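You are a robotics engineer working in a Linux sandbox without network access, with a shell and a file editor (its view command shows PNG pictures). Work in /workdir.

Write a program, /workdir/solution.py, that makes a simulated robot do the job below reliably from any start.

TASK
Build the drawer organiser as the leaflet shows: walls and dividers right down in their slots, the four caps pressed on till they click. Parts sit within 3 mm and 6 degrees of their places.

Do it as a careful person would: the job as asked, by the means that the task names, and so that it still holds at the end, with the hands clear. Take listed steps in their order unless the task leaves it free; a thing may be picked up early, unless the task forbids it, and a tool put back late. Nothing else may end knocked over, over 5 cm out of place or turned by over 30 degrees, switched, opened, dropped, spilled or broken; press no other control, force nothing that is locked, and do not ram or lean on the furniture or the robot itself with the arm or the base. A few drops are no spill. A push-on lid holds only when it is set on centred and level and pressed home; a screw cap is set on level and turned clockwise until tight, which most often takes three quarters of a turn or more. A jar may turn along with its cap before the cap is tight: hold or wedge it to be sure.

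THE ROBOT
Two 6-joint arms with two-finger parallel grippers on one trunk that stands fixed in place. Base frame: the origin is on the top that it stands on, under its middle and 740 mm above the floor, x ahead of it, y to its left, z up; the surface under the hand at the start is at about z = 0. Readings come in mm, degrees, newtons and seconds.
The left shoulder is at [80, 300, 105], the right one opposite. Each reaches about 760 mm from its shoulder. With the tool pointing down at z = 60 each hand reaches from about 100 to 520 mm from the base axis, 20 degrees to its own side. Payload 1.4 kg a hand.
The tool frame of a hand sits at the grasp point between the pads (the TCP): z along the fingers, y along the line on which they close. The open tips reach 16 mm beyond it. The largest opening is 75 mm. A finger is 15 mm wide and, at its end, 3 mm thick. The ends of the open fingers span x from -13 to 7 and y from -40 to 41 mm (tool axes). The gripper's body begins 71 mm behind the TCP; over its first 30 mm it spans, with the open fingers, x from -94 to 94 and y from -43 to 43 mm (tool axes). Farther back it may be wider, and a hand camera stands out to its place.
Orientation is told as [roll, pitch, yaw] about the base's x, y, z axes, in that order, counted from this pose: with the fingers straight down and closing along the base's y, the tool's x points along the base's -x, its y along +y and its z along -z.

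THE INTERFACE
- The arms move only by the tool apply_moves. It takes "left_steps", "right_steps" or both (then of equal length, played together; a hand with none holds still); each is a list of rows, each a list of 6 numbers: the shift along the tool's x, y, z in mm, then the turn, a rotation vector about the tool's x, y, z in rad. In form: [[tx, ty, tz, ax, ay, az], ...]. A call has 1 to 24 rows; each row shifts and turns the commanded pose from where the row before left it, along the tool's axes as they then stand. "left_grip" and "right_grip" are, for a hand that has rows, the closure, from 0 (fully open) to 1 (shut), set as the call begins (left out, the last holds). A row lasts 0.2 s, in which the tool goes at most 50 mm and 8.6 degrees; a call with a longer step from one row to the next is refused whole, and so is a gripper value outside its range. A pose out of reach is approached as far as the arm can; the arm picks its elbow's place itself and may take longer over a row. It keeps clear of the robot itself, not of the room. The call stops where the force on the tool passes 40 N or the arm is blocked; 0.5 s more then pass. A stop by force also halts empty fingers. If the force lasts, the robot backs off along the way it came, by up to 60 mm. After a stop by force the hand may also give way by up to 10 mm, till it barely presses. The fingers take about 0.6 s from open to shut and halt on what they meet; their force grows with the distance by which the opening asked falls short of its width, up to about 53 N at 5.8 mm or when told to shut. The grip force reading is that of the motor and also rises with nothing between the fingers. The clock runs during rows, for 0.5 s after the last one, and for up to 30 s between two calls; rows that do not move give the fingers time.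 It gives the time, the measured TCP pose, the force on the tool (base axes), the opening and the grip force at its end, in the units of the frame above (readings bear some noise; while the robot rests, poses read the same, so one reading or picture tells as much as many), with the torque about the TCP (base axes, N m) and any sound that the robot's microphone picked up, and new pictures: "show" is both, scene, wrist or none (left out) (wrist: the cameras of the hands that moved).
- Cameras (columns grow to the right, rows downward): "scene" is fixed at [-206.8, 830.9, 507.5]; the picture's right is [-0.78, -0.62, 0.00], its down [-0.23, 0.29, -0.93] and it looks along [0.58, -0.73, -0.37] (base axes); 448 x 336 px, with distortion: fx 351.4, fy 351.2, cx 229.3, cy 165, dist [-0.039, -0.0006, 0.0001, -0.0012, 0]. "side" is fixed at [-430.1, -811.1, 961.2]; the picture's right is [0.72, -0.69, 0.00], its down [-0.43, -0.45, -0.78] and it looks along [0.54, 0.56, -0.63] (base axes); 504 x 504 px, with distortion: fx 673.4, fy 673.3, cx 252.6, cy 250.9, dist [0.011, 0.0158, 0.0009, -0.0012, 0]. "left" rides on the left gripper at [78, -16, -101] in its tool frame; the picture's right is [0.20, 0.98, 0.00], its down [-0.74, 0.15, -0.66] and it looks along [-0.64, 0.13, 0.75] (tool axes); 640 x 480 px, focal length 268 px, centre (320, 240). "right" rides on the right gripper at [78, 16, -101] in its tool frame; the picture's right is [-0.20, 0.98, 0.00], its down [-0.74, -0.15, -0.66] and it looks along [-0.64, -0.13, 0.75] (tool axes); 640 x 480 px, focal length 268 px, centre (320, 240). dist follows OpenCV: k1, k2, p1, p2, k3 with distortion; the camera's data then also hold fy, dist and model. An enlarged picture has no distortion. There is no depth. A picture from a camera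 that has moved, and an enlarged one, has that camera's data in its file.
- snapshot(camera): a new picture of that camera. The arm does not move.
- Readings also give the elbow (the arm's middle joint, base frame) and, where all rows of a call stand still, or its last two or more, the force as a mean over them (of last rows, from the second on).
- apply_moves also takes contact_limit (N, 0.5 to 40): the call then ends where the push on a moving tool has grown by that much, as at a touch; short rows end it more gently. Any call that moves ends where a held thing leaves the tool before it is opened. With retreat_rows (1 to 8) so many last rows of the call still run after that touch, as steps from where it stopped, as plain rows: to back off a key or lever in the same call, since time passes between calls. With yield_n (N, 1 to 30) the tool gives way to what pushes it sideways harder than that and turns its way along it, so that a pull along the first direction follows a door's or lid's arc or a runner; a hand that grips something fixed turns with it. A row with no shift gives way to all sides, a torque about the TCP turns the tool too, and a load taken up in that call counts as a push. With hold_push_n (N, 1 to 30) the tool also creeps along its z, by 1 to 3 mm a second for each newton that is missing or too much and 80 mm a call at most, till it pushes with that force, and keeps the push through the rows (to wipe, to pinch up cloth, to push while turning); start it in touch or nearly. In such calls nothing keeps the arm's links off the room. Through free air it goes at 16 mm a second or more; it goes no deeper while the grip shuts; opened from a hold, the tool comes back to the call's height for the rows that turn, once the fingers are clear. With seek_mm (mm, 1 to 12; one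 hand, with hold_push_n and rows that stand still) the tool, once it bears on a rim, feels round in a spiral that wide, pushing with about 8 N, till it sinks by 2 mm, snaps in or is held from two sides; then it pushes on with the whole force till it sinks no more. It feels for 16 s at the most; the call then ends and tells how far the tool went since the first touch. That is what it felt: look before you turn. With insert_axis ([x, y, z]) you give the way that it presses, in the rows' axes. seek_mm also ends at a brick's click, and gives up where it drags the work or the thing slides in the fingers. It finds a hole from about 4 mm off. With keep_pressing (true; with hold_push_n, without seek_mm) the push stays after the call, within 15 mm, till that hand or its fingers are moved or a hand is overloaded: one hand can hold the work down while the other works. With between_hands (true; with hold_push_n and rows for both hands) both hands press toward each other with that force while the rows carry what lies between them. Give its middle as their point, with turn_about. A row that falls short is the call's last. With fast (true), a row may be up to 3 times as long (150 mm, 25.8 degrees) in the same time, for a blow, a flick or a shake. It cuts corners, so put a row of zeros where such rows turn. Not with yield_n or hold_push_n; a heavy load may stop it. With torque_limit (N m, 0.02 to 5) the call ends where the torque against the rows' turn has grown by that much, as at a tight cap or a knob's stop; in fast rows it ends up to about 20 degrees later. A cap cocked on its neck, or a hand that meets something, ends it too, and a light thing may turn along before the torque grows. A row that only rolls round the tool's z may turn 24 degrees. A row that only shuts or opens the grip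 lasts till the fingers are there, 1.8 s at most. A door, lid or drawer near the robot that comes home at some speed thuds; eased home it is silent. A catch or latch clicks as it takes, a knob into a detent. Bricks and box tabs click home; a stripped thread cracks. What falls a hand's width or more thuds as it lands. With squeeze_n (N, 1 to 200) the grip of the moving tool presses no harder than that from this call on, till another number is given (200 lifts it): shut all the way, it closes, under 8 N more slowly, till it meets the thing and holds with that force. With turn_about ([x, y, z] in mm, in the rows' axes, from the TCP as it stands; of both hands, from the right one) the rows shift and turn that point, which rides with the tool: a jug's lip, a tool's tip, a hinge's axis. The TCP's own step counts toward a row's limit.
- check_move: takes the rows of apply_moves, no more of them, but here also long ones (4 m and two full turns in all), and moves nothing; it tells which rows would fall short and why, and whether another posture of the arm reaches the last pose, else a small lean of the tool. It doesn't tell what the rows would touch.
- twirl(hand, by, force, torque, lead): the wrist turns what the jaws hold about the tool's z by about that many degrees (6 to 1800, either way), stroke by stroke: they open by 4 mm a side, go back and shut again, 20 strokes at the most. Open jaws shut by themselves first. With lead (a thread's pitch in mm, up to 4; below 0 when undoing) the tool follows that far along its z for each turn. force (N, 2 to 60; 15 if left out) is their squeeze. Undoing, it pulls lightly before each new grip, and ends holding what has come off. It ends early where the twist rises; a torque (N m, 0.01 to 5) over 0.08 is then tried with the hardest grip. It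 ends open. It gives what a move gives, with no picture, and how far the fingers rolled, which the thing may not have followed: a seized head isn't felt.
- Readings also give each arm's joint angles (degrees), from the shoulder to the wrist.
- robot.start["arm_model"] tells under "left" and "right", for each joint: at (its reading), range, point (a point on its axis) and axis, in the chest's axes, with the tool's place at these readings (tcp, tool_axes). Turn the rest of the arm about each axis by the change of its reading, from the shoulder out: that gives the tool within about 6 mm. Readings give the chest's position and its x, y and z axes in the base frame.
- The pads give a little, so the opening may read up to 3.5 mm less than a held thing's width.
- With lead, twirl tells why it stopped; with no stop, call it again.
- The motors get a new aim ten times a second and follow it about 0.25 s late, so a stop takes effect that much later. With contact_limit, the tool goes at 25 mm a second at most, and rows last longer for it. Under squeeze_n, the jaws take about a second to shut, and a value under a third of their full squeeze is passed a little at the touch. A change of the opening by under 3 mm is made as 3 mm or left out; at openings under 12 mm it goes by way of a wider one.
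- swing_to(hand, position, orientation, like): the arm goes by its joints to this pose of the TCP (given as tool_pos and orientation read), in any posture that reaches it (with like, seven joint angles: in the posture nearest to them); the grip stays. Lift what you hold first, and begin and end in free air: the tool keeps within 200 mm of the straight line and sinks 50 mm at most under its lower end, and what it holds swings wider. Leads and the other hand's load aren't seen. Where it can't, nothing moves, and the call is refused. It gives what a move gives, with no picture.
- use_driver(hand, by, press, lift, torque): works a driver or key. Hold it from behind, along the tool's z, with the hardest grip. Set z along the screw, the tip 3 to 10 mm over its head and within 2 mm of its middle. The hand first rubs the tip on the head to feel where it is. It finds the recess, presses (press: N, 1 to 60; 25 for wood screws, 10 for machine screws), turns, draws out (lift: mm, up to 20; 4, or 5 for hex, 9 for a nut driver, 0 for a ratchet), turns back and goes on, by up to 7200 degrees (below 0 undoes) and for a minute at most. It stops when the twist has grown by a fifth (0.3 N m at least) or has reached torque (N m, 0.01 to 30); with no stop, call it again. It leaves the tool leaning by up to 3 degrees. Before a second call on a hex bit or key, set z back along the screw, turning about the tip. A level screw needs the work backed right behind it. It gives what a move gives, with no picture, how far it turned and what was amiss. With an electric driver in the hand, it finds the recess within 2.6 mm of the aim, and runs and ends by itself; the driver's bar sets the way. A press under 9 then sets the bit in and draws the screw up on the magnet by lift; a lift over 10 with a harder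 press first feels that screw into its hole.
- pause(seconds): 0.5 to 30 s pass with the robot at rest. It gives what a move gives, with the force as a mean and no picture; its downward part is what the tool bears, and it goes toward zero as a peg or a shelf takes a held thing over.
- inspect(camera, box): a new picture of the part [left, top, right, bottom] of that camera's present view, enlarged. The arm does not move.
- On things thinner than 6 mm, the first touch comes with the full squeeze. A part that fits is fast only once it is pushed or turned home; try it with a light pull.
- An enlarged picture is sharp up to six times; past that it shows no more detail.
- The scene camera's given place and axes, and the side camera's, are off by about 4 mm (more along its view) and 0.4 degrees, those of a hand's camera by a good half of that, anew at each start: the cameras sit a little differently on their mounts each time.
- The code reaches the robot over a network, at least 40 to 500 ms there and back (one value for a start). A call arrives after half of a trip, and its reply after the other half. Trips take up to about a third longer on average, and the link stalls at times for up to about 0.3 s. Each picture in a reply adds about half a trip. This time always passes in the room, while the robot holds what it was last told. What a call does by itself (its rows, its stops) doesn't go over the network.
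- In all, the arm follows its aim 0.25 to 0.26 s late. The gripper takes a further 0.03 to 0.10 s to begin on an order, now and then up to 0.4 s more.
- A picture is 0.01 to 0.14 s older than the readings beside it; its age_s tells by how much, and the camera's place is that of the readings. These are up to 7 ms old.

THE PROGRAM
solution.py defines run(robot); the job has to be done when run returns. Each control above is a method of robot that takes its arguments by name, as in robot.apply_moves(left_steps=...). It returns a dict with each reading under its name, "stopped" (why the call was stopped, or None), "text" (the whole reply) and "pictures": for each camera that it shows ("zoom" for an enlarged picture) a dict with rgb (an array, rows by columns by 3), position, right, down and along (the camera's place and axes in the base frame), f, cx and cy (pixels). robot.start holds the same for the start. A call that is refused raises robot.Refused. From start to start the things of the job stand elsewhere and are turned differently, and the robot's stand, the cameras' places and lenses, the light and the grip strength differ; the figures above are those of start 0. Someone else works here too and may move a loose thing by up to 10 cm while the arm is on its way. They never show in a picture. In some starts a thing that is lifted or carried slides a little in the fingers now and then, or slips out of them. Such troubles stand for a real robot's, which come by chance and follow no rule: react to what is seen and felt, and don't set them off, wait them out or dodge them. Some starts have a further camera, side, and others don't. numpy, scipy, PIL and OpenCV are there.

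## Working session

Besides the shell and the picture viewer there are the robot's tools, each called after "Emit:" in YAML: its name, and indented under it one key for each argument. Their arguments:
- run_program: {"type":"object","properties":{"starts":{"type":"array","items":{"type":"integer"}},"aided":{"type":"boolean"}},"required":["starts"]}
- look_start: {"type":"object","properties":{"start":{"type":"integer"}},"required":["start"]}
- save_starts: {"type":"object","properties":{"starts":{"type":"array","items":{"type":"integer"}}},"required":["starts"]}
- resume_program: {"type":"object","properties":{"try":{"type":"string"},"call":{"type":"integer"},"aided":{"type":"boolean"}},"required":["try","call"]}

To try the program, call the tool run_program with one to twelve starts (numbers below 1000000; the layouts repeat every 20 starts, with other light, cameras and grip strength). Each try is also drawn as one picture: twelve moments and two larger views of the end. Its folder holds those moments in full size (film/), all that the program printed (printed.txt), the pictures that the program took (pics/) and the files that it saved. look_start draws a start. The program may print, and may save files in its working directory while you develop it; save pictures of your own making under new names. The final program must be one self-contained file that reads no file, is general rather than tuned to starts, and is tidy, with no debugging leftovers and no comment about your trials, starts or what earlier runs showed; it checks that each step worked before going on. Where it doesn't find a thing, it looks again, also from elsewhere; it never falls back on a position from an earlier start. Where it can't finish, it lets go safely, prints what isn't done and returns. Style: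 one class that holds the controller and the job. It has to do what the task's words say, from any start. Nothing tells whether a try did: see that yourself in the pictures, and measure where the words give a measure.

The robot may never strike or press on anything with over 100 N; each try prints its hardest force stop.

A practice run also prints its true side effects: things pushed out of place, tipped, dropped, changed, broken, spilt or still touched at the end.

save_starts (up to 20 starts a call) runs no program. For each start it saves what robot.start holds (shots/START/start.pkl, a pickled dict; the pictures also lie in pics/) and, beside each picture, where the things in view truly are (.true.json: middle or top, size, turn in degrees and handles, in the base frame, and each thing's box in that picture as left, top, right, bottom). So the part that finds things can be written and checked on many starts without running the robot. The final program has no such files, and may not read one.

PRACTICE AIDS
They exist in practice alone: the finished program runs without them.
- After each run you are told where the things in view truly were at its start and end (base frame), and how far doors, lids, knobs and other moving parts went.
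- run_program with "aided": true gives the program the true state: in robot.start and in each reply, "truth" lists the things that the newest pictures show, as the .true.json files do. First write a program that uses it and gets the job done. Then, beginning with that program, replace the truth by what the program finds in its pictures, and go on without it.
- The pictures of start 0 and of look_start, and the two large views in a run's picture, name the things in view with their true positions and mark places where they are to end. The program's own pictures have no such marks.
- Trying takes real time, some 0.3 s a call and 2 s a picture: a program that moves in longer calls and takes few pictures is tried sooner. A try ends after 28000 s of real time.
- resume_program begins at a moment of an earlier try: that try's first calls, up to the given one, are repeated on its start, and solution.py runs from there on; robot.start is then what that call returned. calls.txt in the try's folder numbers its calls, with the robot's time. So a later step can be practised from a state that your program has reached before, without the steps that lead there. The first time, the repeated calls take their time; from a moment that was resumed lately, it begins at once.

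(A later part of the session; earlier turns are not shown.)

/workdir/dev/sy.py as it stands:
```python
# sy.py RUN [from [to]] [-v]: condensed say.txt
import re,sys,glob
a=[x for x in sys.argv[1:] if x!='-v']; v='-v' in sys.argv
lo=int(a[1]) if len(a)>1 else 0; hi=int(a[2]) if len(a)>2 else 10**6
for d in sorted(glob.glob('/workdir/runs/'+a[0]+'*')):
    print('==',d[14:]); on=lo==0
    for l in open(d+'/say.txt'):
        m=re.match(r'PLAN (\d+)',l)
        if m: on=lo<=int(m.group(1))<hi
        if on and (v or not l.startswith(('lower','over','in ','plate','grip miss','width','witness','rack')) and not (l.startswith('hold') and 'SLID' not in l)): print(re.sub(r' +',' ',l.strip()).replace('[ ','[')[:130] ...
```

```bash
cd /workdir/dev; cat devkit.py; grep -n "" ../runs/043_start240/log.txt | sed -n 214,245p | cut -c1-330; sed -n 214,232p ../runs/043_start240/lag.txt | cut -c1-250
```

```text
# ======================================= dev only
import pickle, time, os, resource
np.set_printoptions(precision=2,suppress=True,linewidth=190); cv2.setNumThreads(1)
class Counting:
    def __init__(s,r): s.r=r; s.n=0; s.start=r.start; s.Refused=r.Refused; s.truth=r.start.get('truth'); s.log=[]
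    def __getattr__(s,name):
        def f(**k):
            s.n+=1; r=getattr(s.r,name)(**k); s.truth=r.get('truth') or s.truth
            with open('log.txt','a') as o:
                hs=[h for h in SIDE if h+'_steps' in k]
                o.write('%d %s '%(s.n,name)+' '.join('%s rows %d pos %s F %s M %s w %s J %s'%(h,len(k[h+'_steps']),r[h+'_tool_pos'],r[h+'_force'],r[h+'_moment'],r[h+'_grip_width'],r[h+'_joint angles']) for h in hs)+' '+' / '.join(l for l in r['text'].split('\n') if not l.startswith(('left_','right_','chest','time','truth')))[:300]+'\n')
            if r.get('stopped'): say('[%d] STOP'%s.n,r['stopped'])
            for l in r['text'].split('\n'):
                if 'sound' in l or 'hear' in l: say('[%d]'%s.n,l)
            return r
        return f
def canvas(v,k=1,g=.7): return cv2.resize(np.uint8(255*np.clip(v.image[...,::-1]/255.,0,1)**g),None,fx=k,fy=k,interpolation=cv2.INTER_CUBIC)
def overlay(v,pieces,col=(0,255,0),r=5):
    img=canvas(v)
    for i,(sh,T) in enumerate(pieces):
        ix=visible_edges(v,sh,T,pieces[:i]+pieces[i+1:])
        for u in project(v,carry(T,sh.points[ix]))[0]: cv2.circle(img,tuple(np.int32(u*8)),r,col,-1,cv2.LINE_AA,3)
    return img
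def deg(x): return np.r_[x[:3],x[3:]/RAD]
T0=time.time(); CKS=set()
def clock(): return 't%.0f cpu%.0f mb%d'%((time.time()-T0)/60,time.process_time(),resource.getrusage(resource.RUSAGE_SELF).ru_maxrss/1024)
def say(*a):
    with open('say.txt','a') as o: print(*[np.round(x,1).ravel() if isinstance(x,np.ndarray) else '%.2f'%x if isinstance(x,float) else x for x in a],file=o)
MAXCALLS=1450
def checkpoint(b,name):
    if b.robot.n>MAXCALLS and name!='end': raise RuntimeError('too many calls (dev)')
    if name in CKS: return
    CKS.add(name); pickle.dump(({k:v for k,v in b.__dict__.items() if k not in('robot','reply')},b.robot.n),open(f'ck_{name}.pkl','wb')); say('checkpoint',name,b.robot.n,clock())
def restore(b,path):
    d,n=pickle.load(open(path,'rb')); b.__dict__.update(d); b.robot.n=n
def verdict(b):
    checkpoint(b,'end'); print('failed',open('say.txt').read().count('FAILED'))
def pack(v):
    d={k:x for k,x in vars(v).items() if k not in('image','distances','gold','free','between')}
    d.update({k:cv2.imencode('.png',np.uint8(np.clip(getattr(v,k)+.5*(k=='image'),0,255)))[1] for k in('image','free','between')}); return d
def shot(b,vs,pieces,tag,prior=None,others=()):
    cv2.imwrite('o%04d_%s.jpg'%(b.robot.n,tag),np.hstack([overlay(v,pieces) for v in vs[-4:]]))
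    kind=[k for k in SHAPES if SHAPES[k].radius==pieces[0][0].radius]
    if prior is not None: pickle.dump(dict(views=[pack(v) for v in vs],kind=kind[0],prior=prior,fit=pieces[0][1],others=[(s.boxes,s.solids,T) for s,T in others],truth=b.robot.truth,bottom=b.bottom(),tools={h:b.tool(h) for h in SIDE}),open('v%04d_%s.pkl'%(b.robot.n,tag),'wb'))
_send=Builder.send
def send(s,hand,*a,**k):
    ok=_send(s,hand,*a,**k); arm=s.arms[hand]
    with open('lag.txt','a') as o: print(s.robot.n,hand,*np.round(arm.joints,2),*np.round(solve_joints(hand,arm.command)-arm.joints,2),file=o)
    return ok
Builder.send=send
FAILS=[0]; MAXFAIL=9
def failed(b,done):
    if done: return
    say('FAILED',b.robot.n); FAILS[0]+=1
    if FAILS[0]>=MAXFAIL: raise RuntimeError('too many failures (dev)')
def resume(robot,path):
    b=Builder(Counting(robot)); restore(b,path)
    for p in b.parts: p.shape=SHAPES[p.kind]; p.__dict__.update({**vars(make_part(p.kind,p.pose)),**vars(p)})
    b.racks=[(RACKS[i][0],T) for i,(_,T) in enumerate(b.racks)]; b.assembly=joined([(SHAPES['bottom'],EYE)]+[(p.shape,p.place) for p in b.parts if p.state=='placed'])
    Builder.get_bearings=Builder.survey=Builder.choose_direction=lambda s:0
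    return b
214:214 apply_moves left rows 1 pos [161.5, -173.2, 71.6] F [0.8, -4.4, -0.8] M [0.02, 0.01, 0.01] w 23.0 J [83.5, 42.5, 0.0, 59.1, 71.5, 91.0, -92.9] left joints allow a turn about the tool's z of: [20.0, -60.0]
215:215 apply_moves left rows 6 pos [161.8, -173.4, 60.2] F [1.1, -1.4, 1.3] M [0.0, 0.05, -0.03] w 23.0 J [83.4, 42.6, 0.0, 61.5, 69.1, 91.0, -93.2] left joints allow a turn about the tool's z of: [20.0, -60.0]
216:216 apply_moves left rows 1 pos [161.7, -173.2, 61.0] F [0.3, 3.7, -0.4] M [-0.04, -0.03, -0.03] w 23.0 J [83.4, 42.7, 0.0, 61.2, 69.4, 91.0, -93.2] left joints allow a turn about the tool's z of: [20.0, -60.0]
217:217 apply_moves left rows 3 pos [161.8, -174.0, 60.8] F [1.0, 0.5, -0.1] M [-0.02, 0.03, -0.02] w 56.2 J [83.5, 42.7, 0.0, 61.3, 69.1, 91.1, -93.2] left joints allow a turn about the tool's z of: [20.0, -60.0]
218:218 apply_moves left rows 9 pos [136.0, -173.4, 111.1] F [-0.3, 1.9, -0.5] M [-0.02, -0.03, 0.02] w 56.2 J [86.5, 42.5, 0.0, 50.2, 79.9, 91.0, -90.3] left joints allow a turn about the tool's z of: [20.0, -20.0]
219:219 apply_moves left rows 4 pos [135.3, -172.8, 108.1] F [0.1, 0.4, 0.1] M [0.02, -0.03, -0.06] w 0.0 J [86.6, 42.9, 0.0, 50.0, 80.2, 91.0, -90.3] left joints allow a turn about the tool's z of: [20.0, -20.0]
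220:220 apply_moves right rows 24 pos [222.1, -433.1, 207.5] F [0.2, 0.0, -0.3] M [0.01, 0.0, 0.05] w 0.0 J [-39.3, -25.7, 0.0, 106.5, 71.9, 87.1, -11.9] right joints allow a turn about the tool's z of: [40.0, -110.0]
221:221 apply_moves right rows 9 pos [195.7, -468.6, 212.7] F [-0.9, 1.2, -1.4] M [0.03, 0.02, 0.05] w 0.0 J [-51.2, -25.3, 0.0, 105.5, 70.8, 89.2, -3.0] right hand out of reach, approached as far as the arm can: row 5 (row 5: the arm would meet the other arm; short by 4.0 mm and 2.0 degrees) / right joints allow a turn about th
222:222 apply_moves left rows 24 pos [134.3, -172.4, 108.3] F [0.1, 0.2, 0.0] M [-0.03, 0.0, -0.01] w 44.3 J [86.7, 42.9, 0.0, 50.0, 80.3, 91.1, -90.2] left hand out of reach, approached as far as the arm can: row 1 (row 1: the arm would meet the other arm; short by 13.0 mm and 2.0 degrees) / left joints allow a turn about the t
223:223 apply_moves right rows 5 pos [194.9, -470.1, 213.5] F [1.6, 0.5, -0.8] M [-0.02, 0.01, -0.07] w 0.0 J [-51.7, -25.1, 0.0, 105.3, 70.8, 89.1, -3.1] right hand out of reach, approached as far as the arm can: row 2 (row 2: the arm would meet the other arm; short by 7.0 mm and 3.0 degrees) / right joints allow a turn about t
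224:224 apply_moves left rows 23 pos [134.3, -172.4, 108.3] F [-0.1, -0.8, 0.5] M [0.0, 0.03, 0.03] w 44.3 J [86.7, 42.9, 0.0, 50.0, 80.3, 91.1, -90.2] left hand out of reach, approached as far as the arm can: row 1 (row 1: the arm would meet the other arm; short by 14.0 mm and 2.0 degrees) / left joints allow a turn about the t
225:225 apply_moves right rows 5 pos [194.8, -470.3, 213.5] F [0.3, 0.6, -0.2] M [0.04, 0.0, 0.0] w 0.0 J [-51.7, -25.1, 0.0, 105.3, 70.8, 89.2, -3.1] right hand out of reach, approached as far as the arm can: row 1 (row 1: the arm would meet the other arm; short by 3.0 mm and 2.0 degrees) / right joints allow a turn about the t
226:226 apply_moves left rows 24 pos [134.2, -172.4, 108.3] F [0.6, -1.5, 0.3] M [0.0, -0.03, -0.01] w 44.3 J [86.7, 42.9, 0.0, 50.0, 80.3, 91.1, -90.2] left hand out of reach, approached as far as the arm can: row 1 (row 1: the arm would meet the other arm; short by 14.0 mm and 2.0 degrees) / left joints allow a turn about the 
227:227 apply_moves right rows 5 pos [194.8, -470.3, 213.6] F [-0.1, 0.8, -0.8] M [0.01, -0.01, 0.0] w 0.0 J [-51.7, -25.1, 0.0, 105.3, 70.8, 89.2, -3.1] right hand out of reach, approached as far as the arm can: row 1 (row 1: the arm would meet the other arm; short by 4.0 mm and 2.0 degrees) / right joints allow a turn about th
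228:228 apply_moves left rows 24 pos [134.2, -172.4, 108.3] F [-0.1, -0.6, -0.1] M [0.01, -0.03, 0.03] w 44.3 J [86.8, 42.9, 0.0, 50.0, 80.3, 91.1, -90.2] left hand out of reach, approached as far as the arm can: row 1 (row 1: the arm would meet the other arm; short by 13.0 mm and 2.0 degrees) / left joints allow a turn about th
229:229 apply_moves right rows 5 pos [194.8, -470.4, 213.6] F [0.5, 0.3, -0.6] M [0.01, -0.01, -0.02] w 0.0 J [-51.7, -25.1, 0.0, 105.3, 70.8, 89.2, -3.1] right hand out of reach, approached as far as the arm can: row 1 (row 1: the arm would meet the other arm; short by 3.0 mm and 2.0 degrees) / right joints allow a turn about t
230:230 apply_moves left rows 24 pos [134.1, -172.4, 108.3] F [0.8, 0.4, 0.9] M [0.01, 0.0, 0.0] w 44.3 J [86.8, 42.9, 0.0, 50.0, 80.3, 91.1, -90.2] left hand out of reach, approached as far as the arm can: row 1 (row 1: the arm would meet the other arm; short by 14.0 mm and 2.0 degrees) / left joints allow a turn about the tool
231:231 apply_moves right rows 5 pos [194.8, -470.4, 213.7] F [0.6, 0.4, -0.8] M [0.04, 0.0, -0.04] w 0.0 J [-51.7, -25.1, 0.0, 105.3, 70.8, 89.2, -3.1] right hand out of reach, approached as far as the arm can: row 1 (row 1: the arm would meet the other arm; short by 4.0 mm and 2.0 degrees) / right joints allow a turn about the
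232:232 apply_moves left rows 24 pos [134.1, -172.4, 108.3] F [-0.6, 0.5, 0.3] M [0.01, -0.01, -0.01] w 44.3 J [86.8, 42.9, 0.0, 50.0, 80.3, 91.1, -90.2] left hand out of reach, approached as far as the arm can: row 1 (row 1: the arm would meet the other arm; short by 14.0 mm and 2.0 degrees) / left joints allow a turn about the
233:233 apply_moves right rows 5 pos [195.0, -470.2, 213.7] F [1.4, 0.0, -1.5] M [0.02, -0.03, 0.04] w 0.0 J [-51.6, -25.1, 0.0, 105.3, 70.8, 89.2, -3.0] right hand out of reach, approached as far as the arm can: row 1 (row 1: the arm would meet the other arm; short by 3.0 mm and 2.0 degrees) / right joints allow a turn about th
234:234 apply_moves left rows 24 pos [134.1, -172.4, 108.4] F [0.8, -0.7, 0.4] M [-0.02, -0.01, 0.02] w 44.3 J [86.8, 42.9, 0.0, 50.0, 80.3, 91.1, -90.2] left hand out of reach, approached as far as the arm can: row 1 (row 1: the arm would meet the other arm; short by 14.0 mm and 2.0 degrees) / left joints allow a turn about the
235:235 apply_moves right rows 5 pos [195.0, -470.2, 213.7] F [0.3, 0.3, 0.0] M [0.03, 0.03, 0.0] w 0.0 J [-51.6, -25.1, 0.0, 105.3, 70.8, 89.2, -3.0] right hand out of reach, approached as far as the arm can: row 1 (row 1: the arm would meet the other arm; short by 4.0 mm and 2.0 degrees) / right joints allow a turn about the t
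236:236 apply_moves left rows 24 pos [134.1, -172.4, 108.4] F [1.2, 0.5, -0.3] M [0.0, 0.04, 0.01] w 44.3 J [86.8, 42.9, 0.0, 50.0, 80.3, 91.1, -90.2] left hand out of reach, approached as far as the arm can: row 1 (row 1: the arm would meet the other arm; short by 15.0 mm and 2.0 degrees) / left joints allow a turn about the to
237:237 apply_moves right rows 5 pos [195.0, -470.2, 213.8] F [-0.1, -0.1, 1.1] M [0.02, 0.01, 0.02] w 0.0 J [-51.6, -25.1, 0.0, 105.3, 70.8, 89.2, -3.0] right hand out of reach, approached as far as the arm can: row 1 (row 1: the arm would meet the other arm; short by 3.0 mm and 2.0 degrees) / right joints allow a turn about th
238:238 apply_moves left rows 24 pos [134.0, -172.4, 108.4] F [0.3, -0.4, 0.7] M [0.0, 0.01, -0.05] w 44.3 J [86.8, 42.9, 0.0, 50.0, 80.3, 91.1, -90.2] left hand out of reach, approached as far as the arm can: row 1 (row 1: the arm would meet the other arm; short by 14.0 mm and 2.0 degrees) / left joints allow a turn about the t
239:239 apply_moves left rows 24 pos [331.7, 395.3, 215.8] F [2.0, -1.0, 1.3] M [0.05, 0.05, -0.01] w 44.3 J [-15.6, -5.9, 0.0, 89.9, 73.0, 90.0, -25.0] left joints allow a turn about the tool's z of: [90.0, -150.0]
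240:240 apply_moves left rows 13 pos [188.2, 480.1, 215.3] F [0.5, -0.5, 0.2] M [0.01, 0.04, -0.04] w 44.3 J [-54.6, -24.8, 0.0, 104.9, 70.3, 89.9, 0.0] left joints allow a turn about the tool's z of: [130.0, -130.0]
241:241 apply_moves right rows 5 pos [188.9, -480.8, 215.4] F [-0.3, 0.6, -2.1] M [-0.01, -0.02, 0.06] w 0.0 J [-54.6, -24.9, 0.0, 105.0, 69.9, 89.9, 0.2] right joints allow a turn about the tool's z of: [130.0, -130.0]
```

```bash
cd /workdir/runs; for r in 043_start232 043_start248 043_start244 043_start234 043_start231; do echo == $r; grep -n "out of reach" $r/log.txt | cut -c1-420 | head -5; grep -c "out of reach" $r/log.txt; done
```

```text
== 043_start232
162:162 apply_moves left rows 24 pos [180.8, 190.7, 374.4] F [-0.8, -0.4, -4.0] M [-0.03, -0.03, -0.05] w 0.0 J [10.2, -62.9, 0.0, 110.4, 49.4, 50.0, -38.1] left hand out of reach, approached as far as the arm can: row 24 (row 24: the arm can't take that pose from this posture; short by 19.0 mm and 3.0 degrees) / left joints allow a turn about the tool's z of: [0.0, 0.0]
163:163 apply_moves left rows 24 pos [87.8, 239.1, 328.3] F [1.5, 0.5, 1.1] M [-0.03, 0.01, 0.07] w 0.0 J [54.2, -58.2, 0.0, 90.7, 87.5, 78.6, -27.4] left hand out of reach, approached as far as the arm can: row 4 (row 4: joint 4 at its end (1 is at the shoulder); short by 7.0 mm and 2.0 degrees) / left joints allow a turn about the tool's z of: [0.0, -40.0]
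164:164 apply_moves left rows 24 pos [87.9, 239.0, 328.3] F [-0.3, -0.1, -1.5] M [0.0, 0.01, 0.01] w 0.0 J [55.2, -58.2, 0.0, 90.8, 87.5, 79.0, -27.2] left hand out of reach, approached as far as the arm can: row 1 (row 1: joint 4 at its end (1 is at the shoulder); short by 27.0 mm and 7.0 degrees) / left joints allow a turn about the tool's z of: [0.0, -30.0]
165:165 apply_moves left rows 24 pos [88.0, 238.9, 327.7] F [0.9, -0.5, 1.3] M [-0.03, 0.0, 0.01] w 0.0 J [55.1, -58.3, 0.0, 90.9, 87.5, 79.0, -27.2] left hand out of reach, approached as far as the arm can: row 1 (row 1: joint 4 at its end (1 is at the shoulder); short by 28.0 mm and 7.0 degrees) / left joints allow a turn about the tool's z of: [0.0, -30.0]
169:169 apply_moves left rows 24 pos [88.6, 239.4, 326.7] F [0.5, 0.6, -3.8] M [-0.07, 0.0, 0.05] w 0.0 J [55.9, -58.3, 0.0, 91.1, 87.5, 79.6, -26.9] left hand out of reach, approached as far as the arm can: row 1 (row 1: joint 4 at its end (1 is at the shoulder); short by 28.0 mm and 7.0 degrees) / left joints allow a turn about the tool's z of: [0.0, -30.0]
27
== 043_start248
265:265 apply_moves left rows 8 pos [199.4, 30.5, 70.8] F [0.3, -0.6, -1.0] M [-0.06, -0.02, 0.03] w 56.2 J [64.9, 8.0, 0.0, 107.4, 59.4, 81.3, -58.6] left hand out of reach, approached as far as the arm can: row 4 (row 4: the arm would meet the other arm; short by 6.0 mm and 0.0 degrees) / left joints allow a turn about the tool's z of: [50.0, 0.0]
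316:316 apply_moves right rows 15 pos [276.5, -345.2, 96.7] F [1.1, -1.9, 2.4] M [0.02, 0.06, 0.05] w 25.8 J [-23.3, -44.2, 0.0, 147.3, 34.1, 70.7, -15.3] right hand out of reach, approached as far as the arm can: row 11 (row 11: the arm would meet the robot's body; short by 6.0 mm and 1.0 degrees) / right joints allow a turn about the tool's z of: [150.0, -110.0]
317:317 apply_moves right rows 10 pos [276.3, -345.6, 96.9] F [0.4, -0.4, 0.1] M [-0.01, 0.0, 0.01] w 25.8 J [-23.5, -44.3, 0.0, 147.3, 34.1, 70.6, -15.4] right hand out of reach, approached as far as the arm can: row 2 (row 2: the arm would meet the robot's body; short by 4.0 mm and 1.0 degrees) / right joints allow a turn about the tool's z of: [150.0, -110.0]
318:318 apply_moves right rows 10 pos [276.2, -345.6, 96.8] F [1.1, -1.0, 0.5] M [0.01, 0.02, 0.02] w 25.8 J [-23.5, -44.3, 0.0, 147.3, 34.1, 70.6, -15.4] right hand out of reach, approached as far as the arm can: row 2 (row 2: the arm would meet the robot's body; short by 5.0 mm and 1.0 degrees) / right joints allow a turn about the tool's z of: [0.0, -110.0]
319:319 apply_moves right rows 12 pos [276.2, -345.6, 96.7] F [0.1, -0.9, 1.4] M [0.03, 0.02, 0.03] w 25.8 J [-23.5, -44.3, 0.0, 147.3, 34.1, 70.6, -15.4] right hand out of reach, approached as far as the arm can: row 2 (row 2: the arm would meet the robot's body; short by 4.0 mm and 1.0 degrees) / right joints allow a turn about the tool's z of: [0.0, -110.0]
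10
== 043_start244
251:251 apply_moves left rows 24 pos [50.8, -191.1, 143.5] F [0.3, -0.2, -0.2] M [-0.03, -0.01, -0.02] w 44.2 J [102.9, 30.3, 0.0, 71.2, 57.3, 140.7, 87.8] left hand out of reach, approached as far as the arm can: row 5 (row 5: the arm would meet the other arm; short by 33.0 mm and 3.0 degrees) / left joints allow a turn about the tool's z of: [0.0, -30.0]
1
== 043_start234
0
== 043_start231
0
```

```bash
cd /workdir/runs; for r in 03[5-8]_* 041_* 043_*; do if [ -f $r/log.txt ]; then echo $r $(grep -c "out of reach" $r/log.txt) $(grep -o "row [0-9]*: [a-z' ]*" $r/log.txt | sed 's/row [0-9]*: //' | sort | uniq -c | tr '\n' ';'); fi; done
```

```text
035_start122 0
035_start124 5 1 joint ; 4 the arm would meet the other arm;
035_start125 0
035_start126 0
035_start133 0
035_start138 0
036_start144 2 2 the arm would meet the other arm;
036_start145 4 4 the arm would meet the other arm;
036_start146 2 2 the arm would meet the other arm;
036_start147 2 2 the arm would meet the other arm;
036_start150 2 2 the arm would meet the other arm;
036_start153 1 1 the arm would meet the other arm;
036_start154 0
036_start158 2 2 the arm would meet the other arm;
037_start160 0
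037_start161 2 2 the arm would meet the other arm;
037_start163 0
037_start168 1 1 the arm would meet the robot's body;
037_start169 0
037_start170 0
037_start171 2 2 the arm would meet the other arm;
037_start172 3 3 the arm would meet the other arm;
037_start176 1 1 the arm would meet the robot's body;
037_start179 4 4 the arm would meet the other arm;
038_start180 0
038_start181 1 1 the arm would meet the other arm;
038_start182 2 2 the arm would meet the other arm;
038_start183 0
038_start184 0
038_start185 0
038_start186 5 5 the arm would meet the other arm;
038_start187 0
038_start195 0
038_start197 0
041_start220 6 6 joint ;
041_start221 0
041_start222 3 3 the arm would meet the other arm;
041_start223 5 5 the arm would meet the other arm;
041_start224 2 1 the arm can't take that pose from this posture; 1 the arm would meet the other arm;
041_start225 0
041_start226 0
041_start227 0
041_start228 0
041_start229 0
043_start231 0
043_start232 27 25 joint ; 1 the arm can't take that pose from this posture; 1 the arm would meet the other arm;
043_start234 0
043_start237 0
043_start238 0
043_start240 18 18 the arm would meet the other arm;
043_start244 1 1 the arm would meet the other arm;
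043_start247 0
043_start248 10 1 the arm would meet the other arm; 9 the arm would meet the robot's body;
043_start249 3 3 the arm would meet the other arm;
```

```bash
cd /workdir/dev; cat src/a_geometry.py; cat src/d_grasps.py
```

```text
"""Builds the drawer organiser with two soft arms and their hand cameras.

The hand cameras find every part by matching its edges, and views of the bottom calibrate the arms
throughout. Each part is then picked up, regripped if need be, and put in, in the leaflet's order:
posts, walls, long divider, cross dividers, caps. Grips, seats and clicks are checked as it goes.

Lengths are in mm and poses are 4 x 4 matrices; joint angles are in degrees, twists in radians.
The world frame is the base frame with the table top at z = 0.
"""
from itertools import product
from types import SimpleNamespace as Record

import cv2
import numpy as np
from scipy.linalg import block_diag
from scipy.spatial.transform import Rotation

RAD = np.pi / 180
EYE = np.eye(4)


# ---------------------------------------------------------------------------------------------
# Poses (all of these also take stacks)

def pose(rotation=np.eye(3), position=(0, 0, 0)):
    rotation, position = np.asarray(rotation), np.asarray(position)
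    out = np.zeros(np.broadcast_shapes(rotation.shape[:-2], position.shape[:-1]) + (4, 4))
    out[..., :3, :3], out[..., :3, 3], out[..., 3, 3] = rotation, position, 1
    return out


def shift(x=0, y=0, z=0):
    return pose(position=np.stack(np.broadcast_arrays(x, y, z), -1))


def turn(axis, degrees):
    angle = np.radians(degrees)
    i, j = {"x": (1, 2), "y": (2, 0), "z": (0, 1)}[axis]
    out = np.tile(EYE, np.shape(angle) + (1, 1))
    out[..., i, i] = out[..., j, j] = np.cos(angle)
    out[..., j, i], out[..., i, j] = np.sin(angle), -np.sin(angle)
    return out


def inverse(T):
    back = np.swapaxes(T[..., :3, :3], -1, -2)
    return pose(back, -(back @ T[..., :3, 3:])[..., 0])


def carry(T, points):
    return points @ np.swapaxes(T[..., :3, :3], -1, -2) + T[..., None, :3, 3]


def twist(step, centre=np.zeros(3)):
    """The motion that turns by step[3:] about centre and shifts it by step[:3]."""
    step = np.asarray(step, float)
    rotation = Rotation.from_rotvec(step[..., 3:]).as_matrix()
    return pose(rotation, centre + step[..., :3] - (rotation @ centre[..., None])[..., 0])


def untwist(T, centre=np.zeros(3)):
    return np.concatenate([T[..., :3, :3] @ centre + T[..., :3, 3] - centre,
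                           Rotation.from_matrix(T[..., :3, :3]).as_rotvec()], -1)


def screws(frame, centre):
    """Columns: the twists about centre for 1 mm along and 1 degree about each axis of frame."""
    axes = frame[:3, :3]
    return np.block([[axes, np.cross(axes.T, centre - frame[:3, 3]).T * RAD],
                     [0 * axes, axes * RAD]])


def angle_between(A, B):
    cosine = ((A[..., :3, :3] * B[..., :3, :3]).sum((-1, -2)) - 1) / 2
    return np.degrees(np.arccos(np.clip(cosine, -1, 1)))


def norm(vectors):
    return np.sqrt((vectors * vectors).sum(-1))


# ---------------------------------------------------------------------------------------------
# The arm

SIDE = {"left": 1, "right": -1}
OTHER = {"left": "right", "right": "left"}
DOWN = turn("y", 180)
UPPER_ARM, FOREARM, WRIST, ELBOW_BEND = 264.0, 252.3, 74.0, 13.76
TCP = np.array([44.0, 0, 166.3])
JOINT_AXES = [2, 1, 1, 1, 0, 2]
JOINT_LOW = np.array([-140, -88, 22, -88, -88, -118])
JOINT_HIGH = np.array([140, 118, 175, 88, 88, 118])
STIFFNESS = np.array([80, 80, 80, 10, 10, 10]) * RAD  # N m per degree
FRICTION = .2  # degrees by which a joint trails its command

# One arm's calibration: joint offsets, sag under the hand's weight, backlash, a local rest
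# that fades as the joints travel, the camera's mount, and the arm's foot.
OFFSET, SAG, PLAY, LOCAL, MOUNT, FOOT = (slice(i, i + 6) for i in range(0, 36, 6))
ARM_DOUBT = np.array([1.2, .6, .8, 2.5, 2, 3, .01, .5, .4, 1.5, 2.2, .3,
                      .1, .03, .03, .04, .04, .08, .04, .04, .05, .08, .08, .08,
                      1.5, 1.5, 4, .25, .25, .25, 4, 4, 5, .7, .9, .01])
CAMERA = {hand: pose(Rotation.from_matrix([[.2029 * s, -.7386, -.6429], [.9792, .153 * s, .1332 * s],
                                           [0, -.6566, .7543]]).as_matrix(), (78, -16 * s, -101))
          for hand, s in SIDE.items()}


def links(hand, joints):
    """The frames of the six joints and of the tool."""
    a, b, c, d, e, f = np.moveaxis(np.asarray(joints, float), -1, 0)
    frames = [shift(60, 300 * SIDE[hand], 105) @ turn("z", a)]
    for step in (shift(20) @ turn("y", b), shift(z=UPPER_ARM) @ turn("y", c - ELBOW_BEND),
                 shift(z=FOREARM) @ turn("y", d + ELBOW_BEND - 180),
                 shift(z=-WRIST) @ turn("x", e), turn("z", f), DOWN @ shift(*TCP)):
        frames.append(frames[-1] @ step)
    return frames


def solve_joints(hand, tool):
    """The joint angles that put the tool there; beyond the arm's length, the elbow is straight."""
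    wrist = tool[..., :3, 3] - tool[..., :3, :3] @ TCP - [60, 300 * SIDE[hand], 105]
    swing = np.arctan2(wrist[..., 1], wrist[..., 0])
    rest = turn("z", -swing / RAD) @ tool @ DOWN
    pitch = np.arctan2(rest[..., 0, 2], rest[..., 2, 2])
    lean = np.arcsin(np.clip(-rest[..., 1, 2], -1, 1))
    roll = np.arctan2(rest[..., 1, 0], rest[..., 1, 1])
    out = norm(wrist[..., :2]) - 20 + WRIST * np.sin(pitch)
    up = wrist[..., 2] + WRIST * np.cos(pitch)
    cosine = (out ** 2 + up ** 2 - UPPER_ARM ** 2 - FOREARM ** 2) / (2 * UPPER_ARM * FOREARM)
    elbow = np.arccos(np.clip(cosine, -1, 1))
    shoulder = np.arctan2(out, up) - np.arctan2(FOREARM * np.sin(elbow),
                                                UPPER_ARM + FOREARM * np.cos(elbow))
    joints = np.stack([swing, shoulder, elbow, pitch + np.pi - shoulder - elbow, lean, roll], -1)
    return joints / RAD + [0, 0, ELBOW_BEND, -ELBOW_BEND, 0, 0]


def jacobian(frames, centre):
    """Columns: the twists about centre for one degree of each joint."""
    return np.array([screws(frame, centre)[:, 3 + axis]
                     for frame, axis in zip(frames, JOINT_AXES)]).T


def weight_levers(hand, joints):
    """How far the hand's weight acts from each joint's axis, in metres."""
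    frames = links(hand, joints)
    weight = (frames[-1] @ [-40, 0, -110, 1])[..., :3]
    return np.stack([np.cross(frame[..., :3, axis], frame[..., :3, 3] - weight)[..., 2]
                     for frame, axis in zip(frames, JOINT_AXES)], -1) / 1000


def tool_reading(reply, hand):
    rotation = Rotation.from_euler("xyz", reply[hand + "_orientation"], degrees=True)
    return pose(rotation.as_matrix(), reply[hand + "_tool_pos"]) @ DOWN


# ---------------------------------------------------------------------------------------------
# Room for the hand, and ways to hold each kind of part

FINGER = np.array([(x, r, z, r) for z, r, low, high, count in (
    (14.5, 1.5, -6.5, 4, 4), (10, 2, -10, 4, 4), (5, 2.5, -14, 3.5, 4), (-1, 3, -19, 3, 5),
    (-8, 4, -24, 2.5, 5), (-17, 5.5, -30, 1, 5), (-28, 7.5, -39, -1, 4), (-40, 10, -50, -3.5, 4),
    (-55, 12, -93, -5.5, 6)) for x in np.linspace(low, high, count)])
PALM = np.array([(x, y, -73, 12) for x in np.linspace(-90, -4, 5) for y in (-33, -11, 11, 33)]
                + [(-44, 0, z, 38) for z in (-105, -135, -165)] + [(15, 0, -120, 14), (45, 0, -120, 14)])
PAD = np.array([(x, 0, z) for x in (-5.5, -2.5, .5, 3.5) for z in np.arange(-9.5, 16, 3)])
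PAD_CELL = 9.0  # mm^2 of pad for each of its points


def hand_spheres(hand, opening):
    """Rows of x, y, z and radius in the tool's frame."""
    finger = FINGER + [0, opening / 2, 0, 0]
    return np.vstack([finger, finger * [1, -1, 1, 1], PALM, [82, -16 * SIDE[hand], -105, 20]])


def dots(shape):
    """Spheres of no size along the shape's edges."""
    return np.pad(shape.points[::3], ((0, 0), (0, 1)))


def make_room(pieces):
    """The solids of (shape, pose) pairs, ready for distance queries."""
    return Record(frames=np.array([inverse(T @ shift(*box.mean(0))) for shape, T in pieces
                                   for box in shape.solids], np.float32).reshape(-1, 4, 4),
                  halves=np.array([(box[1] - box[0]) / 2 for shape, _ in pieces
                                   for box in shape.solids], np.float32).reshape(-1, 3))


def clearance(room, poses, spheres, table=True, enough=40):
    """For each pose, the least gap between the spheres and the room's solids or the table."""
    centres, radii = carry(np.float32(poses), np.float32(spheres[:, :3])), np.float32(spheres[:, 3])
    least = np.minimum((centres[..., 2] - radii).min(-1) if table else enough, enough) + 0 * poses[:, 0, 0]
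    if not len(poses):
        return least
    low, high = centres.min((0, 1)), centres.max((0, 1))
    for frame, half in zip(room.frames, room.halves):
        middle = inverse(frame)[:3, 3]
        reach = np.abs(frame[:3, :3]).T @ half + radii.max() + enough
        if (middle + reach > low).all() and (middle - reach < high).all():
            x, y, z = (np.abs(centres @ frame[k, :3] + frame[k, 3]) - half[k] for k in range(3))
            gap = (np.sqrt(np.maximum(x, 0) ** 2 + np.maximum(y, 0) ** 2 + np.maximum(z, 0) ** 2)
                   + np.minimum(np.maximum(np.maximum(x, y), z), 0))
            least = np.minimum(least, (gap - radii).min(-1))
    return least


def gaps_at(room, points):
    """How far each point is from the room's solids."""
    return clearance(room, pose(position=points), np.zeros((1, 4)), False)


def hidden(room, eyes, targets):
    """Whether one of the room's solids lies between each eye and its target."""
    out = np.zeros(np.broadcast_shapes(eyes.shape, targets.shape)[:-1], bool)
    for frame, half in zip(room.frames, room.halves):
        out |= blocked(carry(frame, eyes), carry(frame, targets), np.array([[-half, half]]))
    return out


def sphere_gaps(fixed, poses, spheres):
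    """For each pose, the least gap between the spheres, moved by it, and the fixed ones."""
    fixed, spheres, gaps = np.float32(fixed), np.float32(spheres), [np.zeros(0)]
    for first in range(0, len(poses), 200):
        centres = carry(np.float32(poses[first:first + 200]), spheres[:, :3])
        squares = ((centres ** 2).sum(-1)[..., None] + (fixed[:, :3] ** 2).sum(-1)
                   - 2 * centres @ fixed[:, :3].T)
        gaps.append((np.sqrt(np.abs(squares)) - spheres[:, 3:] - fixed[:, 3]).min((1, 2)))
    return np.concatenate(gaps)


def behind_spheres(spheres, eyes, targets):
    """Whether one of the spheres lies between each eye and its target."""
    ways, centres = np.float32(eyes - targets), np.float32(spheres[:, :3] - targets[:, None])
    along = np.einsum("etk,tsk->ets", ways / norm(ways)[..., None], centres)
    return ((along > 0) & (along < norm(ways)[..., None])
            & ((centres ** 2).sum(-1) - along ** 2 < spheres[:, 3] ** 2)).any(-1)


def widths(kind, grasps):
    """How wide the part is between the pads."""
    return np.ptp(SHAPES[kind].solids, (0, 1))[np.abs(grasps[..., :3, 1]).argmax(-1)]


def grasp_family(kind, frames, spots, tilts, wanted):
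    """Tool poses in the part's frame that close along the y of the frames, on spots of their x
    and z, with the cost of each grip; wanted is the pad area that holds well."""
    shape = SHAPES[kind]
    poses = np.array([frame @ shift(x, 0, z) @ turn("y", tilt) @ DOWN @ shift(z=-11)
                      for (x, z), frame, tilt in product(spots, frames, tilts)])
    boxes, inner = shape.solids if kind in SMALL else shape.boxes, widths(kind, poses[0]) / 2 - 2
    pads = np.array([carry(poses, PAD + [0, side * inner, 0])[:, :, None] for side in (-1, 1)])
    area = PAD_CELL * ((pads > boxes[:, 0]) & (pads < boxes[:, 1])).all(-1).any(-1).sum(-1).min(0)
    palm = clearance(make_room([(shape, EYE)]), poses, hand_spheres("left", 0)[2 * len(FINGER):], False)
    lever = norm((carry(poses, np.array([[0, 0, 5]]))[:, 0] - shape.middle)[:, :2])
    keep = (area > .5 * wanted) & (palm > 6)
    return poses[keep], (3 * np.maximum(0, 1 - area / wanted) + (lever / 70) ** 2)[keep]


def make_grasps(kind):
    """Posts and caps are taken by their sides or their ends; panels by their faces or their edges."""
    if kind in SMALL:
        heights, wanted = ((12, 22, 32, 42), 230) if kind == "post" else (np.arange(0, 10, 1.5), 110)
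        ends = shift(*SHAPES[kind].middle) @ turn("x", (-90, 90))
        families = [(turn("z", (0, 90, 180, 270)), product([0], heights), range(-180, 180, 10), wanted),
                    (ends, [(0, 0), (3, 0), (-3, 0), (0, 3), (0, -3)], range(-180, 180, 15), .75 * wanted)]
    else:
        along, sides = np.arange(-105, 106, 15), turn("z", (0, 180))
        along = along[np.abs(along) < SHAPES[kind].radius - 15]
        flat = [shift(z=27.5) @ turn("x", over) @ side for over in (-90, 90) for side in sides]
        families = [(sides, product(along, (28, 38)), range(-60, 61, 10), 280),
                    (sides, product(along[::2], [17]), range(140, 221, 20), 280),
                    (flat, product(along[np.abs(along) < 65], (1.5, 3.5, 5, 6.5)), range(-45, 46, 15), 70)]
    poses, costs = zip(*(grasp_family(kind, *family) for family in families))
    return Record(poses=np.vstack(poses), cost=np.concatenate(costs))


def way_out(tools):
    """The steepest direction in which open fingers can slide off what lies between them."""
    way = [0, 0, 1] - tools[..., 2, 1, None] * tools[..., :3, 1] - .01 * tools[..., :3, 2]
    return way / norm(way)[..., None]


def squared(hold, shape):
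    """The hold once the pads have turned the part flat against them and centred it."""
    face = hold[:3, np.abs(hold[1, :3]).argmax()]
    middle = middle_of(shape, hold)
    return twist(np.r_[0, -middle[1], 0, np.cross(face * np.sign(face[1]), [0, 1, 0])], middle) @ hold


def passing_costs(kind, giver, holds, grasps):
    """What it costs to pass a part from each of the giver's holds to the grasp paired with it."""
    holds, grasps = np.broadcast_arrays(holds, grasps)
    across, sizes, others = inverse(holds) @ grasps, widths(kind, holds), widths(kind, grasps)
    gap = np.where(across[:, 2, 2] < .75, 15.0, 0)
    for size, other in set(zip(sizes, others)):
        for back, (gives, takes) in [(0, (0, 0)), *product((0, 8, 20), ((0, 1), (1, 0)))]:
            keep = (sizes == size) & (others == other) & (gap > 2.5)
            moved = shift(z=back * gives) @ across[keep] @ shift(z=-back * takes)
            gap[keep] = np.minimum(gap[keep], sphere_gaps(hand_spheres(giver, size + 12 * gives), moved,
                                                          hand_spheres(OTHER[giver], other + 12 * takes)))
    return np.where(gap > 2.5, HANDOVER + 10 / np.maximum(gap, 1), np.inf)


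def shortlist(costs):
    """The indices of the lowest costs, and of a spread of the other finite ones."""
    order = np.argsort(costs)[:np.isfinite(costs).sum()]
    return np.r_[order[:16], order[16::len(order) // 24 + 1]]


def apart(shape, A, B):
    """The farthest that a point of the shape lies apart in two poses."""
    return norm(carry(A, shape.points) - carry(B, shape.points)).max(-1)


GRASPS = {kind: make_grasps(kind) for kind in PLACES}


# The robot's own feet and its camera mast.
ROBOT = block_shape(*([(15, y - 40, 0), (105, y + 40, 150)] for y in (-300, 300)),
                    *([(15, y - 105, 0), (105, y + 105, 10)] for y in (-300, 300)),
                    [(-60, -60, 0), (90, 60, 130)], [(-60, -40, 0), (50, 40, 400)])
REST = np.array([55, -25, 105, 70, 0, 0])
MIRROR = {"left": np.ones(6), "right": np.array([-1, 1, 1, 1, -1, -1])}

# Joint angles of the left arm from which it sees the middle of the table, and all of its half.
CALIBRATION_POSES = np.array([(-20, 3, 78, 70, -30, 102), (-42, 10, 76, 78, -20, 105),
                              (-45, -15, 110, 78, 0, 0), (-70, 0, 75, 76, 42, -102),
                              (-28, -10, 82, 80, 33, -95)])
OVERVIEW_POSES = np.array([(5, -10, 82, 80, 33, -95), (-28, -10, 82, 80, 33, -95),
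                           (-20, 3, 78, 70, -30, 102), (10, -8, 85, 75, -28, 105),
                           (35, -8, 85, 75, -28, 105)])

# The tallest that small things stand, the space that the organiser will fill, and the space
# that counts as taken before it has been seen.
CLUTTER = 76
SITE = block_shape([(-135, -100, 0), (135, 100, CLUTTER)])
UNSEEN = block_shape([(120, -700, 0), (800, 700, CLUTTER)], [(480, -700, 0), (800, 700, 290)])

# How far a hand stands off to look at what it will grip, and what a regrip costs in a plan.
STAND_OFF = 38
SET_DOWN, HANDOVER, DETOUR = 4, 7, 25

# How many moves in a row may pass without a part going in.
PATIENCE = 24

LEAN = 10
DITHER = np.array([(0, 0), (1.3, 0), (-1.3, 0), (0, 0), (0, 1.3), (0, -1.3),
                   (0, 0), (-1.6, 1), (1.6, -1), (0, 0), (-1.6, -1), (1.6, 1)])
```

```bash
cd /workdir/dev; cat src/h_plan.py; grep -n "ROBOT" -A6 src/b_shapes.py
```

```text
    # -----------------------------------------------------------------------------------------
    # Planning the grips

    def leeway(self, hand, tools):
        """By how many degrees the joints keep within their ranges at these tool poses, both as they
        read and as they stand: an arm reaches out by as much as its offsets draw the tool in."""
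        arm, tools = self.arms[hand], inverse(self.foot(hand)) @ tools
        offsets = self.state[arm.slots][OFFSET]
        read, true = links(hand, [arm.home, arm.home + offsets])[-1][:, :3, 3]
        joints = np.array([solve_joints(hand, T @ tools) for T in (EYE, shift(*read - true))]) - offsets
        return np.minimum(joints - JOINT_LOW, JOINT_HIGH - joints).min((0, -1))

    def effort(self, hand, kind, poses, grasps, room, rise, care=1.0):
        """What each grasp costs with the part in each pose, from which it is to rise that far.
        Grasps without room to come, grip and go cost infinitely much."""
        tools = (poses[:, None] @ grasps).reshape(-1, 4, 4)
        width = np.tile(widths(kind, grasps), len(poses))
        index = np.flatnonzero(tools[:, 2, 2] < .1)
        tools, width = tools[index], width[index]
        leeway, gap = np.full((2, len(index)), 40.0)
        for step in (EYE, shift(z=rise), pose(position=STAND_OFF * way_out(tools))):
            keep = leeway > 6 * care
            leeway[keep] = np.minimum(leeway[keep], self.leeway(hand, (step @ tools)[keep]))
        for size, (back, spare) in product(np.unique(width), ((0, 0), (0, 10), (10, 10), (22, 10), (38, 10))):
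            keep = (leeway > 6 * care) & (gap > 1.8 * care) & (width == size)
            away = pose(position=back * way_out(tools[keep])) @ tools[keep]
            spheres = hand_spheres(hand, size + spare)
            gap[keep] = np.minimum(gap[keep], clearance(room, away, spheres, enough=12))
        tilt = np.degrees(np.arccos(np.clip(-tools[:, 2, 2], -1, 1)))
        cost = np.full(len(poses) * len(grasps), np.inf)
        cost[index] = np.where((leeway > 6 * care) & (gap > 1.8 * care),
                               (tilt / 45) ** 2 + 6 / np.maximum(leeway, 1) + 3 / np.maximum(gap, .5), np.inf)
        return cost.reshape(len(poses), len(grasps))

    def seat_effort(self, hand, kind, place, grasps, room, care=1.0):
        """The same for putting the part in, each way round that it fits."""
        seats = self.bottom() @ place @ ALIKE[kind] @ shift(z=4 * (kind == "cap"))
        return 1.5 * self.effort(hand, kind, seats, grasps, room, MOUTHS[kind][0] + 14, care)

    def resting_poses(self, kind, room, count=70):
        """Poses in which the part can stand free on the table or on the bare bottom."""
        draw = self.random.uniform
        poses = np.vstack([shift(draw(170, 560, 600), draw(-330, 330, 600)),
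                           self.bottom() @ shift(draw(-95, 95, 60), draw(-60, 60, 60), 12)])
        poses = self.random.permutation(poses @ turn("z", draw(-180, 180, len(poses))))
        ends = FEET[kind][:, 0]
        space = np.array([(x, 0, 28, 25) for x in np.linspace(ends[0], ends[-1], 7)])
        return poses[clearance(room, poses, space, False) > 2][:count] @ shift(z=-FEET[kind][0, 2])

    def plan(self, part, place, care=1.0):
        """The cheapest way to get a part to its place: a hand, its grasp, and that hand's next move."""
        kind, room, grasps = part.kind, self.room(part), GRASPS[part.kind]
        holder = [hand for hand, arm in self.arms.items() if arm.part is part]
        if holder:
            starts, care = [(holder[0], inverse(part.hold)[None], np.zeros(1))], .3
        else:
            starts = []
            for hand in SIDE:
                cost = self.effort(hand, kind, part.pose[None], grasps.poses, room, STAND_OFF, care)[0]
                cost += grasps.cost + self.random.uniform(0, 2, len(cost)) * part.failures
                if np.isfinite(cost).any():
                    starts.append((hand, grasps.poses[np.isfinite(cost)], cost[np.isfinite(cost)]))
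        plans = [Record(cost=np.inf, move=None)]

        def offer(move, hand, holds, costs, goals):
            goal, hold = np.unravel_index(costs.argmin(), costs.shape)
            plans.append(Record(cost=costs[goal, hold], move=move, hand=hand, grasp=holds[hold],
                                goal=goals[goal]))

        def cheapest():
            return min(plans, key=lambda plan: plan.cost)

        for hand, holds, costs in starts:
            offer("put", hand, holds, costs + self.seat_effort(hand, kind, place, holds, room, care)
                  + 3 * part.failures * bool(holder), place @ ALIKE[kind])
        if not starts or cheapest().cost < SET_DOWN + (2 if holder else 5):
            return cheapest()
        remain = {hand: grasps.cost + self.seat_effort(hand, kind, place, grasps.poses, room).min(0)
                  for hand in SIDE}
        rests = self.resting_poses(kind, room)
        if kind in SMALL and len(rests):
            at_rest = {hand: self.effort(hand, kind, rests, grasps.poses, room, STAND_OFF) for hand in SIDE}
            onward = SET_DOWN + np.min([(at_rest[hand] + np.minimum(remain[hand], DETOUR)).min(1)
                                        for hand in SIDE], 0)[:, None]
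            for hand, holds, costs in starts:
                offer("set down", hand, holds,
                      costs + self.effort(hand, kind, rests, holds, room, 25, care) + onward, rests)
            remain = {hand: np.minimum(remain[hand], grasps.cost + (at_rest[hand] + onward).min(0))
                      for hand in SIDE}
        if cheapest().cost > HANDOVER + (3 if holder else 6):
            plans += [self.plan_handover(kind, *start, remain[OTHER[start[0]]], room) for start in starts]
        if not np.isfinite(cheapest().cost) and np.isfinite(list(remain.values())).any():
            # No one handover will do: pass it over for a good grip, to be passed back.
            good = np.flatnonzero(grasps.cost < 1)
            for hand, holds, costs in starts:
                onward = np.full(len(grasps.cost), np.inf)
                onward[good] = DETOUR
                for last in shortlist(remain[hand]):
                    back = passing_costs(kind, OTHER[hand], grasps.poses[good], grasps.poses[last])
                    onward[good] = np.minimum(onward[good], back + remain[hand][last])
                plans.append(self.plan_handover(kind, hand, holds, costs, grasps.cost + onward, room))
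        return cheapest()

    def plan_handover(self, kind, giver, holds, costs, remain, room):
        """The cheapest way to pass the part to the other hand, for each grasp of which remain is left."""
        taker, grasps, best = OTHER[giver], GRASPS[kind].poses, Record(cost=np.inf, move=None)
        first, second = (index.ravel() for index in np.meshgrid(
            shortlist(costs), np.flatnonzero(np.isfinite(remain))))
        across = inverse(holds[first]) @ grasps[second]
        pair_cost = costs[first] + passing_costs(kind, giver, holds[first], grasps[second]) + remain[second]
        pairs = np.flatnonzero(np.isfinite(pair_cost))
        if not len(pairs):
            return best
        tools = pose(Rotation.random(9000, random_state=self.random).as_matrix(),
                     self.random.uniform((240, -130, 120), (470, 130, 260), (9000, 3)))
        tools, ease = self.in_the_air(giver, tools, room)
        for pair in pairs[np.argsort(pair_cost[pairs] + self.random.uniform(0, 1, len(pairs)))[:60]]:
            if pair_cost[pair] < best.cost:
                takers, cost = self.in_the_air(taker, tools @ across[pair], room, ease)
                part = carry(takers @ inverse(grasps[second[pair]]), SHAPES[kind].points[::4])
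                cost = np.where(part[..., 2].min(1) > CLUTTER + 20, cost + pair_cost[pair], np.inf)
                if len(cost) and cost.min() < best.cost:
                    best = Record(cost=cost.min(), move="hand over", hand=giver, grasp=holds[first[pair]],
                                  goal=takers[cost.argmin()] @ inverse(grasps[second[pair]]),
                                  next_grasp=grasps[second[pair]])
        return best

    def in_the_air(self, hand, tools, room, cost=0):
        """Those tool poses that suit a handover, and cost with theirs added."""
        back = tools @ shift(z=-STAND_OFF)
        leeway = np.minimum(self.leeway(hand, tools), self.leeway(hand, back))
        keep, spheres = leeway > 8, hand_spheres(hand, 40)
        keep[keep] = clearance(make_room([]), tools[keep], spheres, enough=200) > CLUTTER + 15
        keep[keep] = clearance(room, back[keep], spheres) > 20
        return tools[keep], (cost + 12 / np.maximum(leeway, 1) + tools[:, 2, 3] / 500)[keep]
```

```bash
cd /workdir/dev; python3 sy.py 043_start232 140 215 | cut -c1-200 | head -40; sed -n 158,166p ../runs/043_start232/log.txt | cut -c1-200; sed -n 150,166p ../runs/043_start232/lag.txt | cut -c1-150; echo; python3 sy.py 043_start248 300 330 | cut -c1-200 | head -14
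```

```text
== 043_start232
PLAN 200 post loose [301. 338. 19.] -> [-123. 88.] left put 1.87 t6 cpu33 mb406
FAILED 204
PLAN 204 post loose [301. 338. 19.] -> [-123. 88.] left put 2.81 t6 cpu35 mb406
FAILED 205
PLAN 205 post loose [301. 338. 19.] -> [-123. 88.] left put 2.94 t6 cpu37 mb406
FAILED 206
PLAN 206 post loose [301. 338. 19.] -> [-123. 88.] left put 4.22 t6 cpu39 mb406
FAILED 207
PLAN 207 post loose [301. 338. 19.] -> [-123. 88.] left put 4.06 t6 cpu41 mb406
FAILED 208
PLAN 208 post loose [301. 338. 19.] -> [-123. 88.] left put 4.03 t6 cpu43 mb406
FAILED 209
PLAN 209 post loose [301. 338. 19.] -> [-123. 88.] left put 3.26 t6 cpu45 mb406
FAILED 210
PLAN 210 post loose [337. 214. 18.] -> [-123. 88.] left put 2.09 t6 cpu47 mb406
FAILED 211
PLAN 211 post loose [301. 338. 19.] -> [-123. 88.] left put 4.46 t6 cpu49 mb406
FAILED 212
TRACE Traceback (most recent call last):
File "solution.py", line 2431, in run
stage()
~~~~~^^
File "solution.py", line 2411, in build
self.advance(kinds)
~~~~~~~~~~~~^^^^^^^
File "solution.py", line 2353, in advance
failed(self, done)
~~~~~~^^^^^^^^^^^^
File "solution.py", line 2497, in failed
if FAILS[0]>=MAXFAIL: raise RuntimeError('too many failures (dev)')
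^^^^^^^^^^^^^^^^^^^^^^^^^^^^^^^^^^^^^^^^^^^^^
RuntimeError: too many failures (dev)

checkpoint end 213 t6 cpu49 mb406
158 inspect  2.50 times; it has an f, cx and cy of its own
159 apply_moves right rows 24 pos [187.3, -482.0, 215.3] F [-0.5, 0.7, 0.1] M [-0.04, 0.0, 0.01] w 0.0 J [-55.0, -25.1, 0.0, 105.3, 69.5, 90.1, 0.0] right joints allow a turn about the tool's z of: [1
160 apply_moves left rows 16 pos [205.4, 220.0, 133.1] F [-0.3, 1.1, 0.5] M [0.01, 0.01, 0.0] w 0.0 J [-10.9, -47.6, 0.0, 140.0, 61.1, 57.1, 25.5] left joints allow a turn about the tool's z of: [40.0
161 inspect  2.16 times; it has an f, cx and cy of its own
162 apply_moves left rows 24 pos [180.8, 190.7, 374.4] F [-0.8, -0.4, -4.0] M [-0.03, -0.03, -0.05] w 0.0 J [10.2, -62.9, 0.0, 110.4, 49.4, 50.0, -38.1] left hand out of reach, approached as far as th
163 apply_moves left rows 24 pos [87.8, 239.1, 328.3] F [1.5, 0.5, 1.1] M [-0.03, 0.01, 0.07] w 0.0 J [54.2, -58.2, 0.0, 90.7, 87.5, 78.6, -27.4] left hand out of reach, approached as far as the arm c
164 apply_moves left rows 24 pos [87.9, 239.0, 328.3] F [-0.3, -0.1, -1.5] M [0.0, 0.01, 0.01] w 0.0 J [55.2, -58.2, 0.0, 90.8, 87.5, 79.0, -27.2] left hand out of reach, approached as far as the arm 
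165 apply_moves left rows 24 pos [88.0, 238.9, 327.7] F [0.9, -0.5, 1.3] M [-0.03, 0.0, 0.01] w 0.0 J [55.1, -58.3, 0.0, 90.9, 87.5, 79.0, -27.2] left hand out of reach, approached as far as the arm c
166 apply_moves right rows 24 pos [306.3, 141.9, 149.0] F [-4.1, -3.9, -2.9] M [0.02, -0.03, -0.02] w 0.0 J [47.5, 21.9, 0.0, 93.0, 13.8, 52.2, 25.9] right joints allow a turn about the tool's z of: [

== 043_start248
PLAN 315 short wall loose [295. -363. 9.] -> [-123. 0.] right hand over 14.62 t9 cpu38 mb404
FAILED 316
PLAN 316 short wall loose [298. -315. 9.] -> [-123. 0.] right hand over 14.90 t9 cpu38 mb404
FAILED 317
PLAN 317 short wall loose [298. -315. 9.] -> [-123. 0.] right hand over 15.65 t9 cpu39 mb404
FAILED 318
PLAN 318 short wall loose [298. -315. 9.] -> [-123. 0.] right hand over 15.50 t9 cpu39 mb404
FAILED 319
PLAN 319 short wall loose [298. -315. 9.] -> [-123. 0.] right hand over 17.02 t9 cpu40 mb404
FAILED 320
PLAN 320 short wall loose [298. -315. 9.] -> [-123. 0.] right hand over 14.89 t9 cpu40 mb404
FAILED 321
PLAN 321 short wall loose [295. -363. 9.] -> [-123. 0.] right hand over 16.38 t9 cpu41 mb404
```

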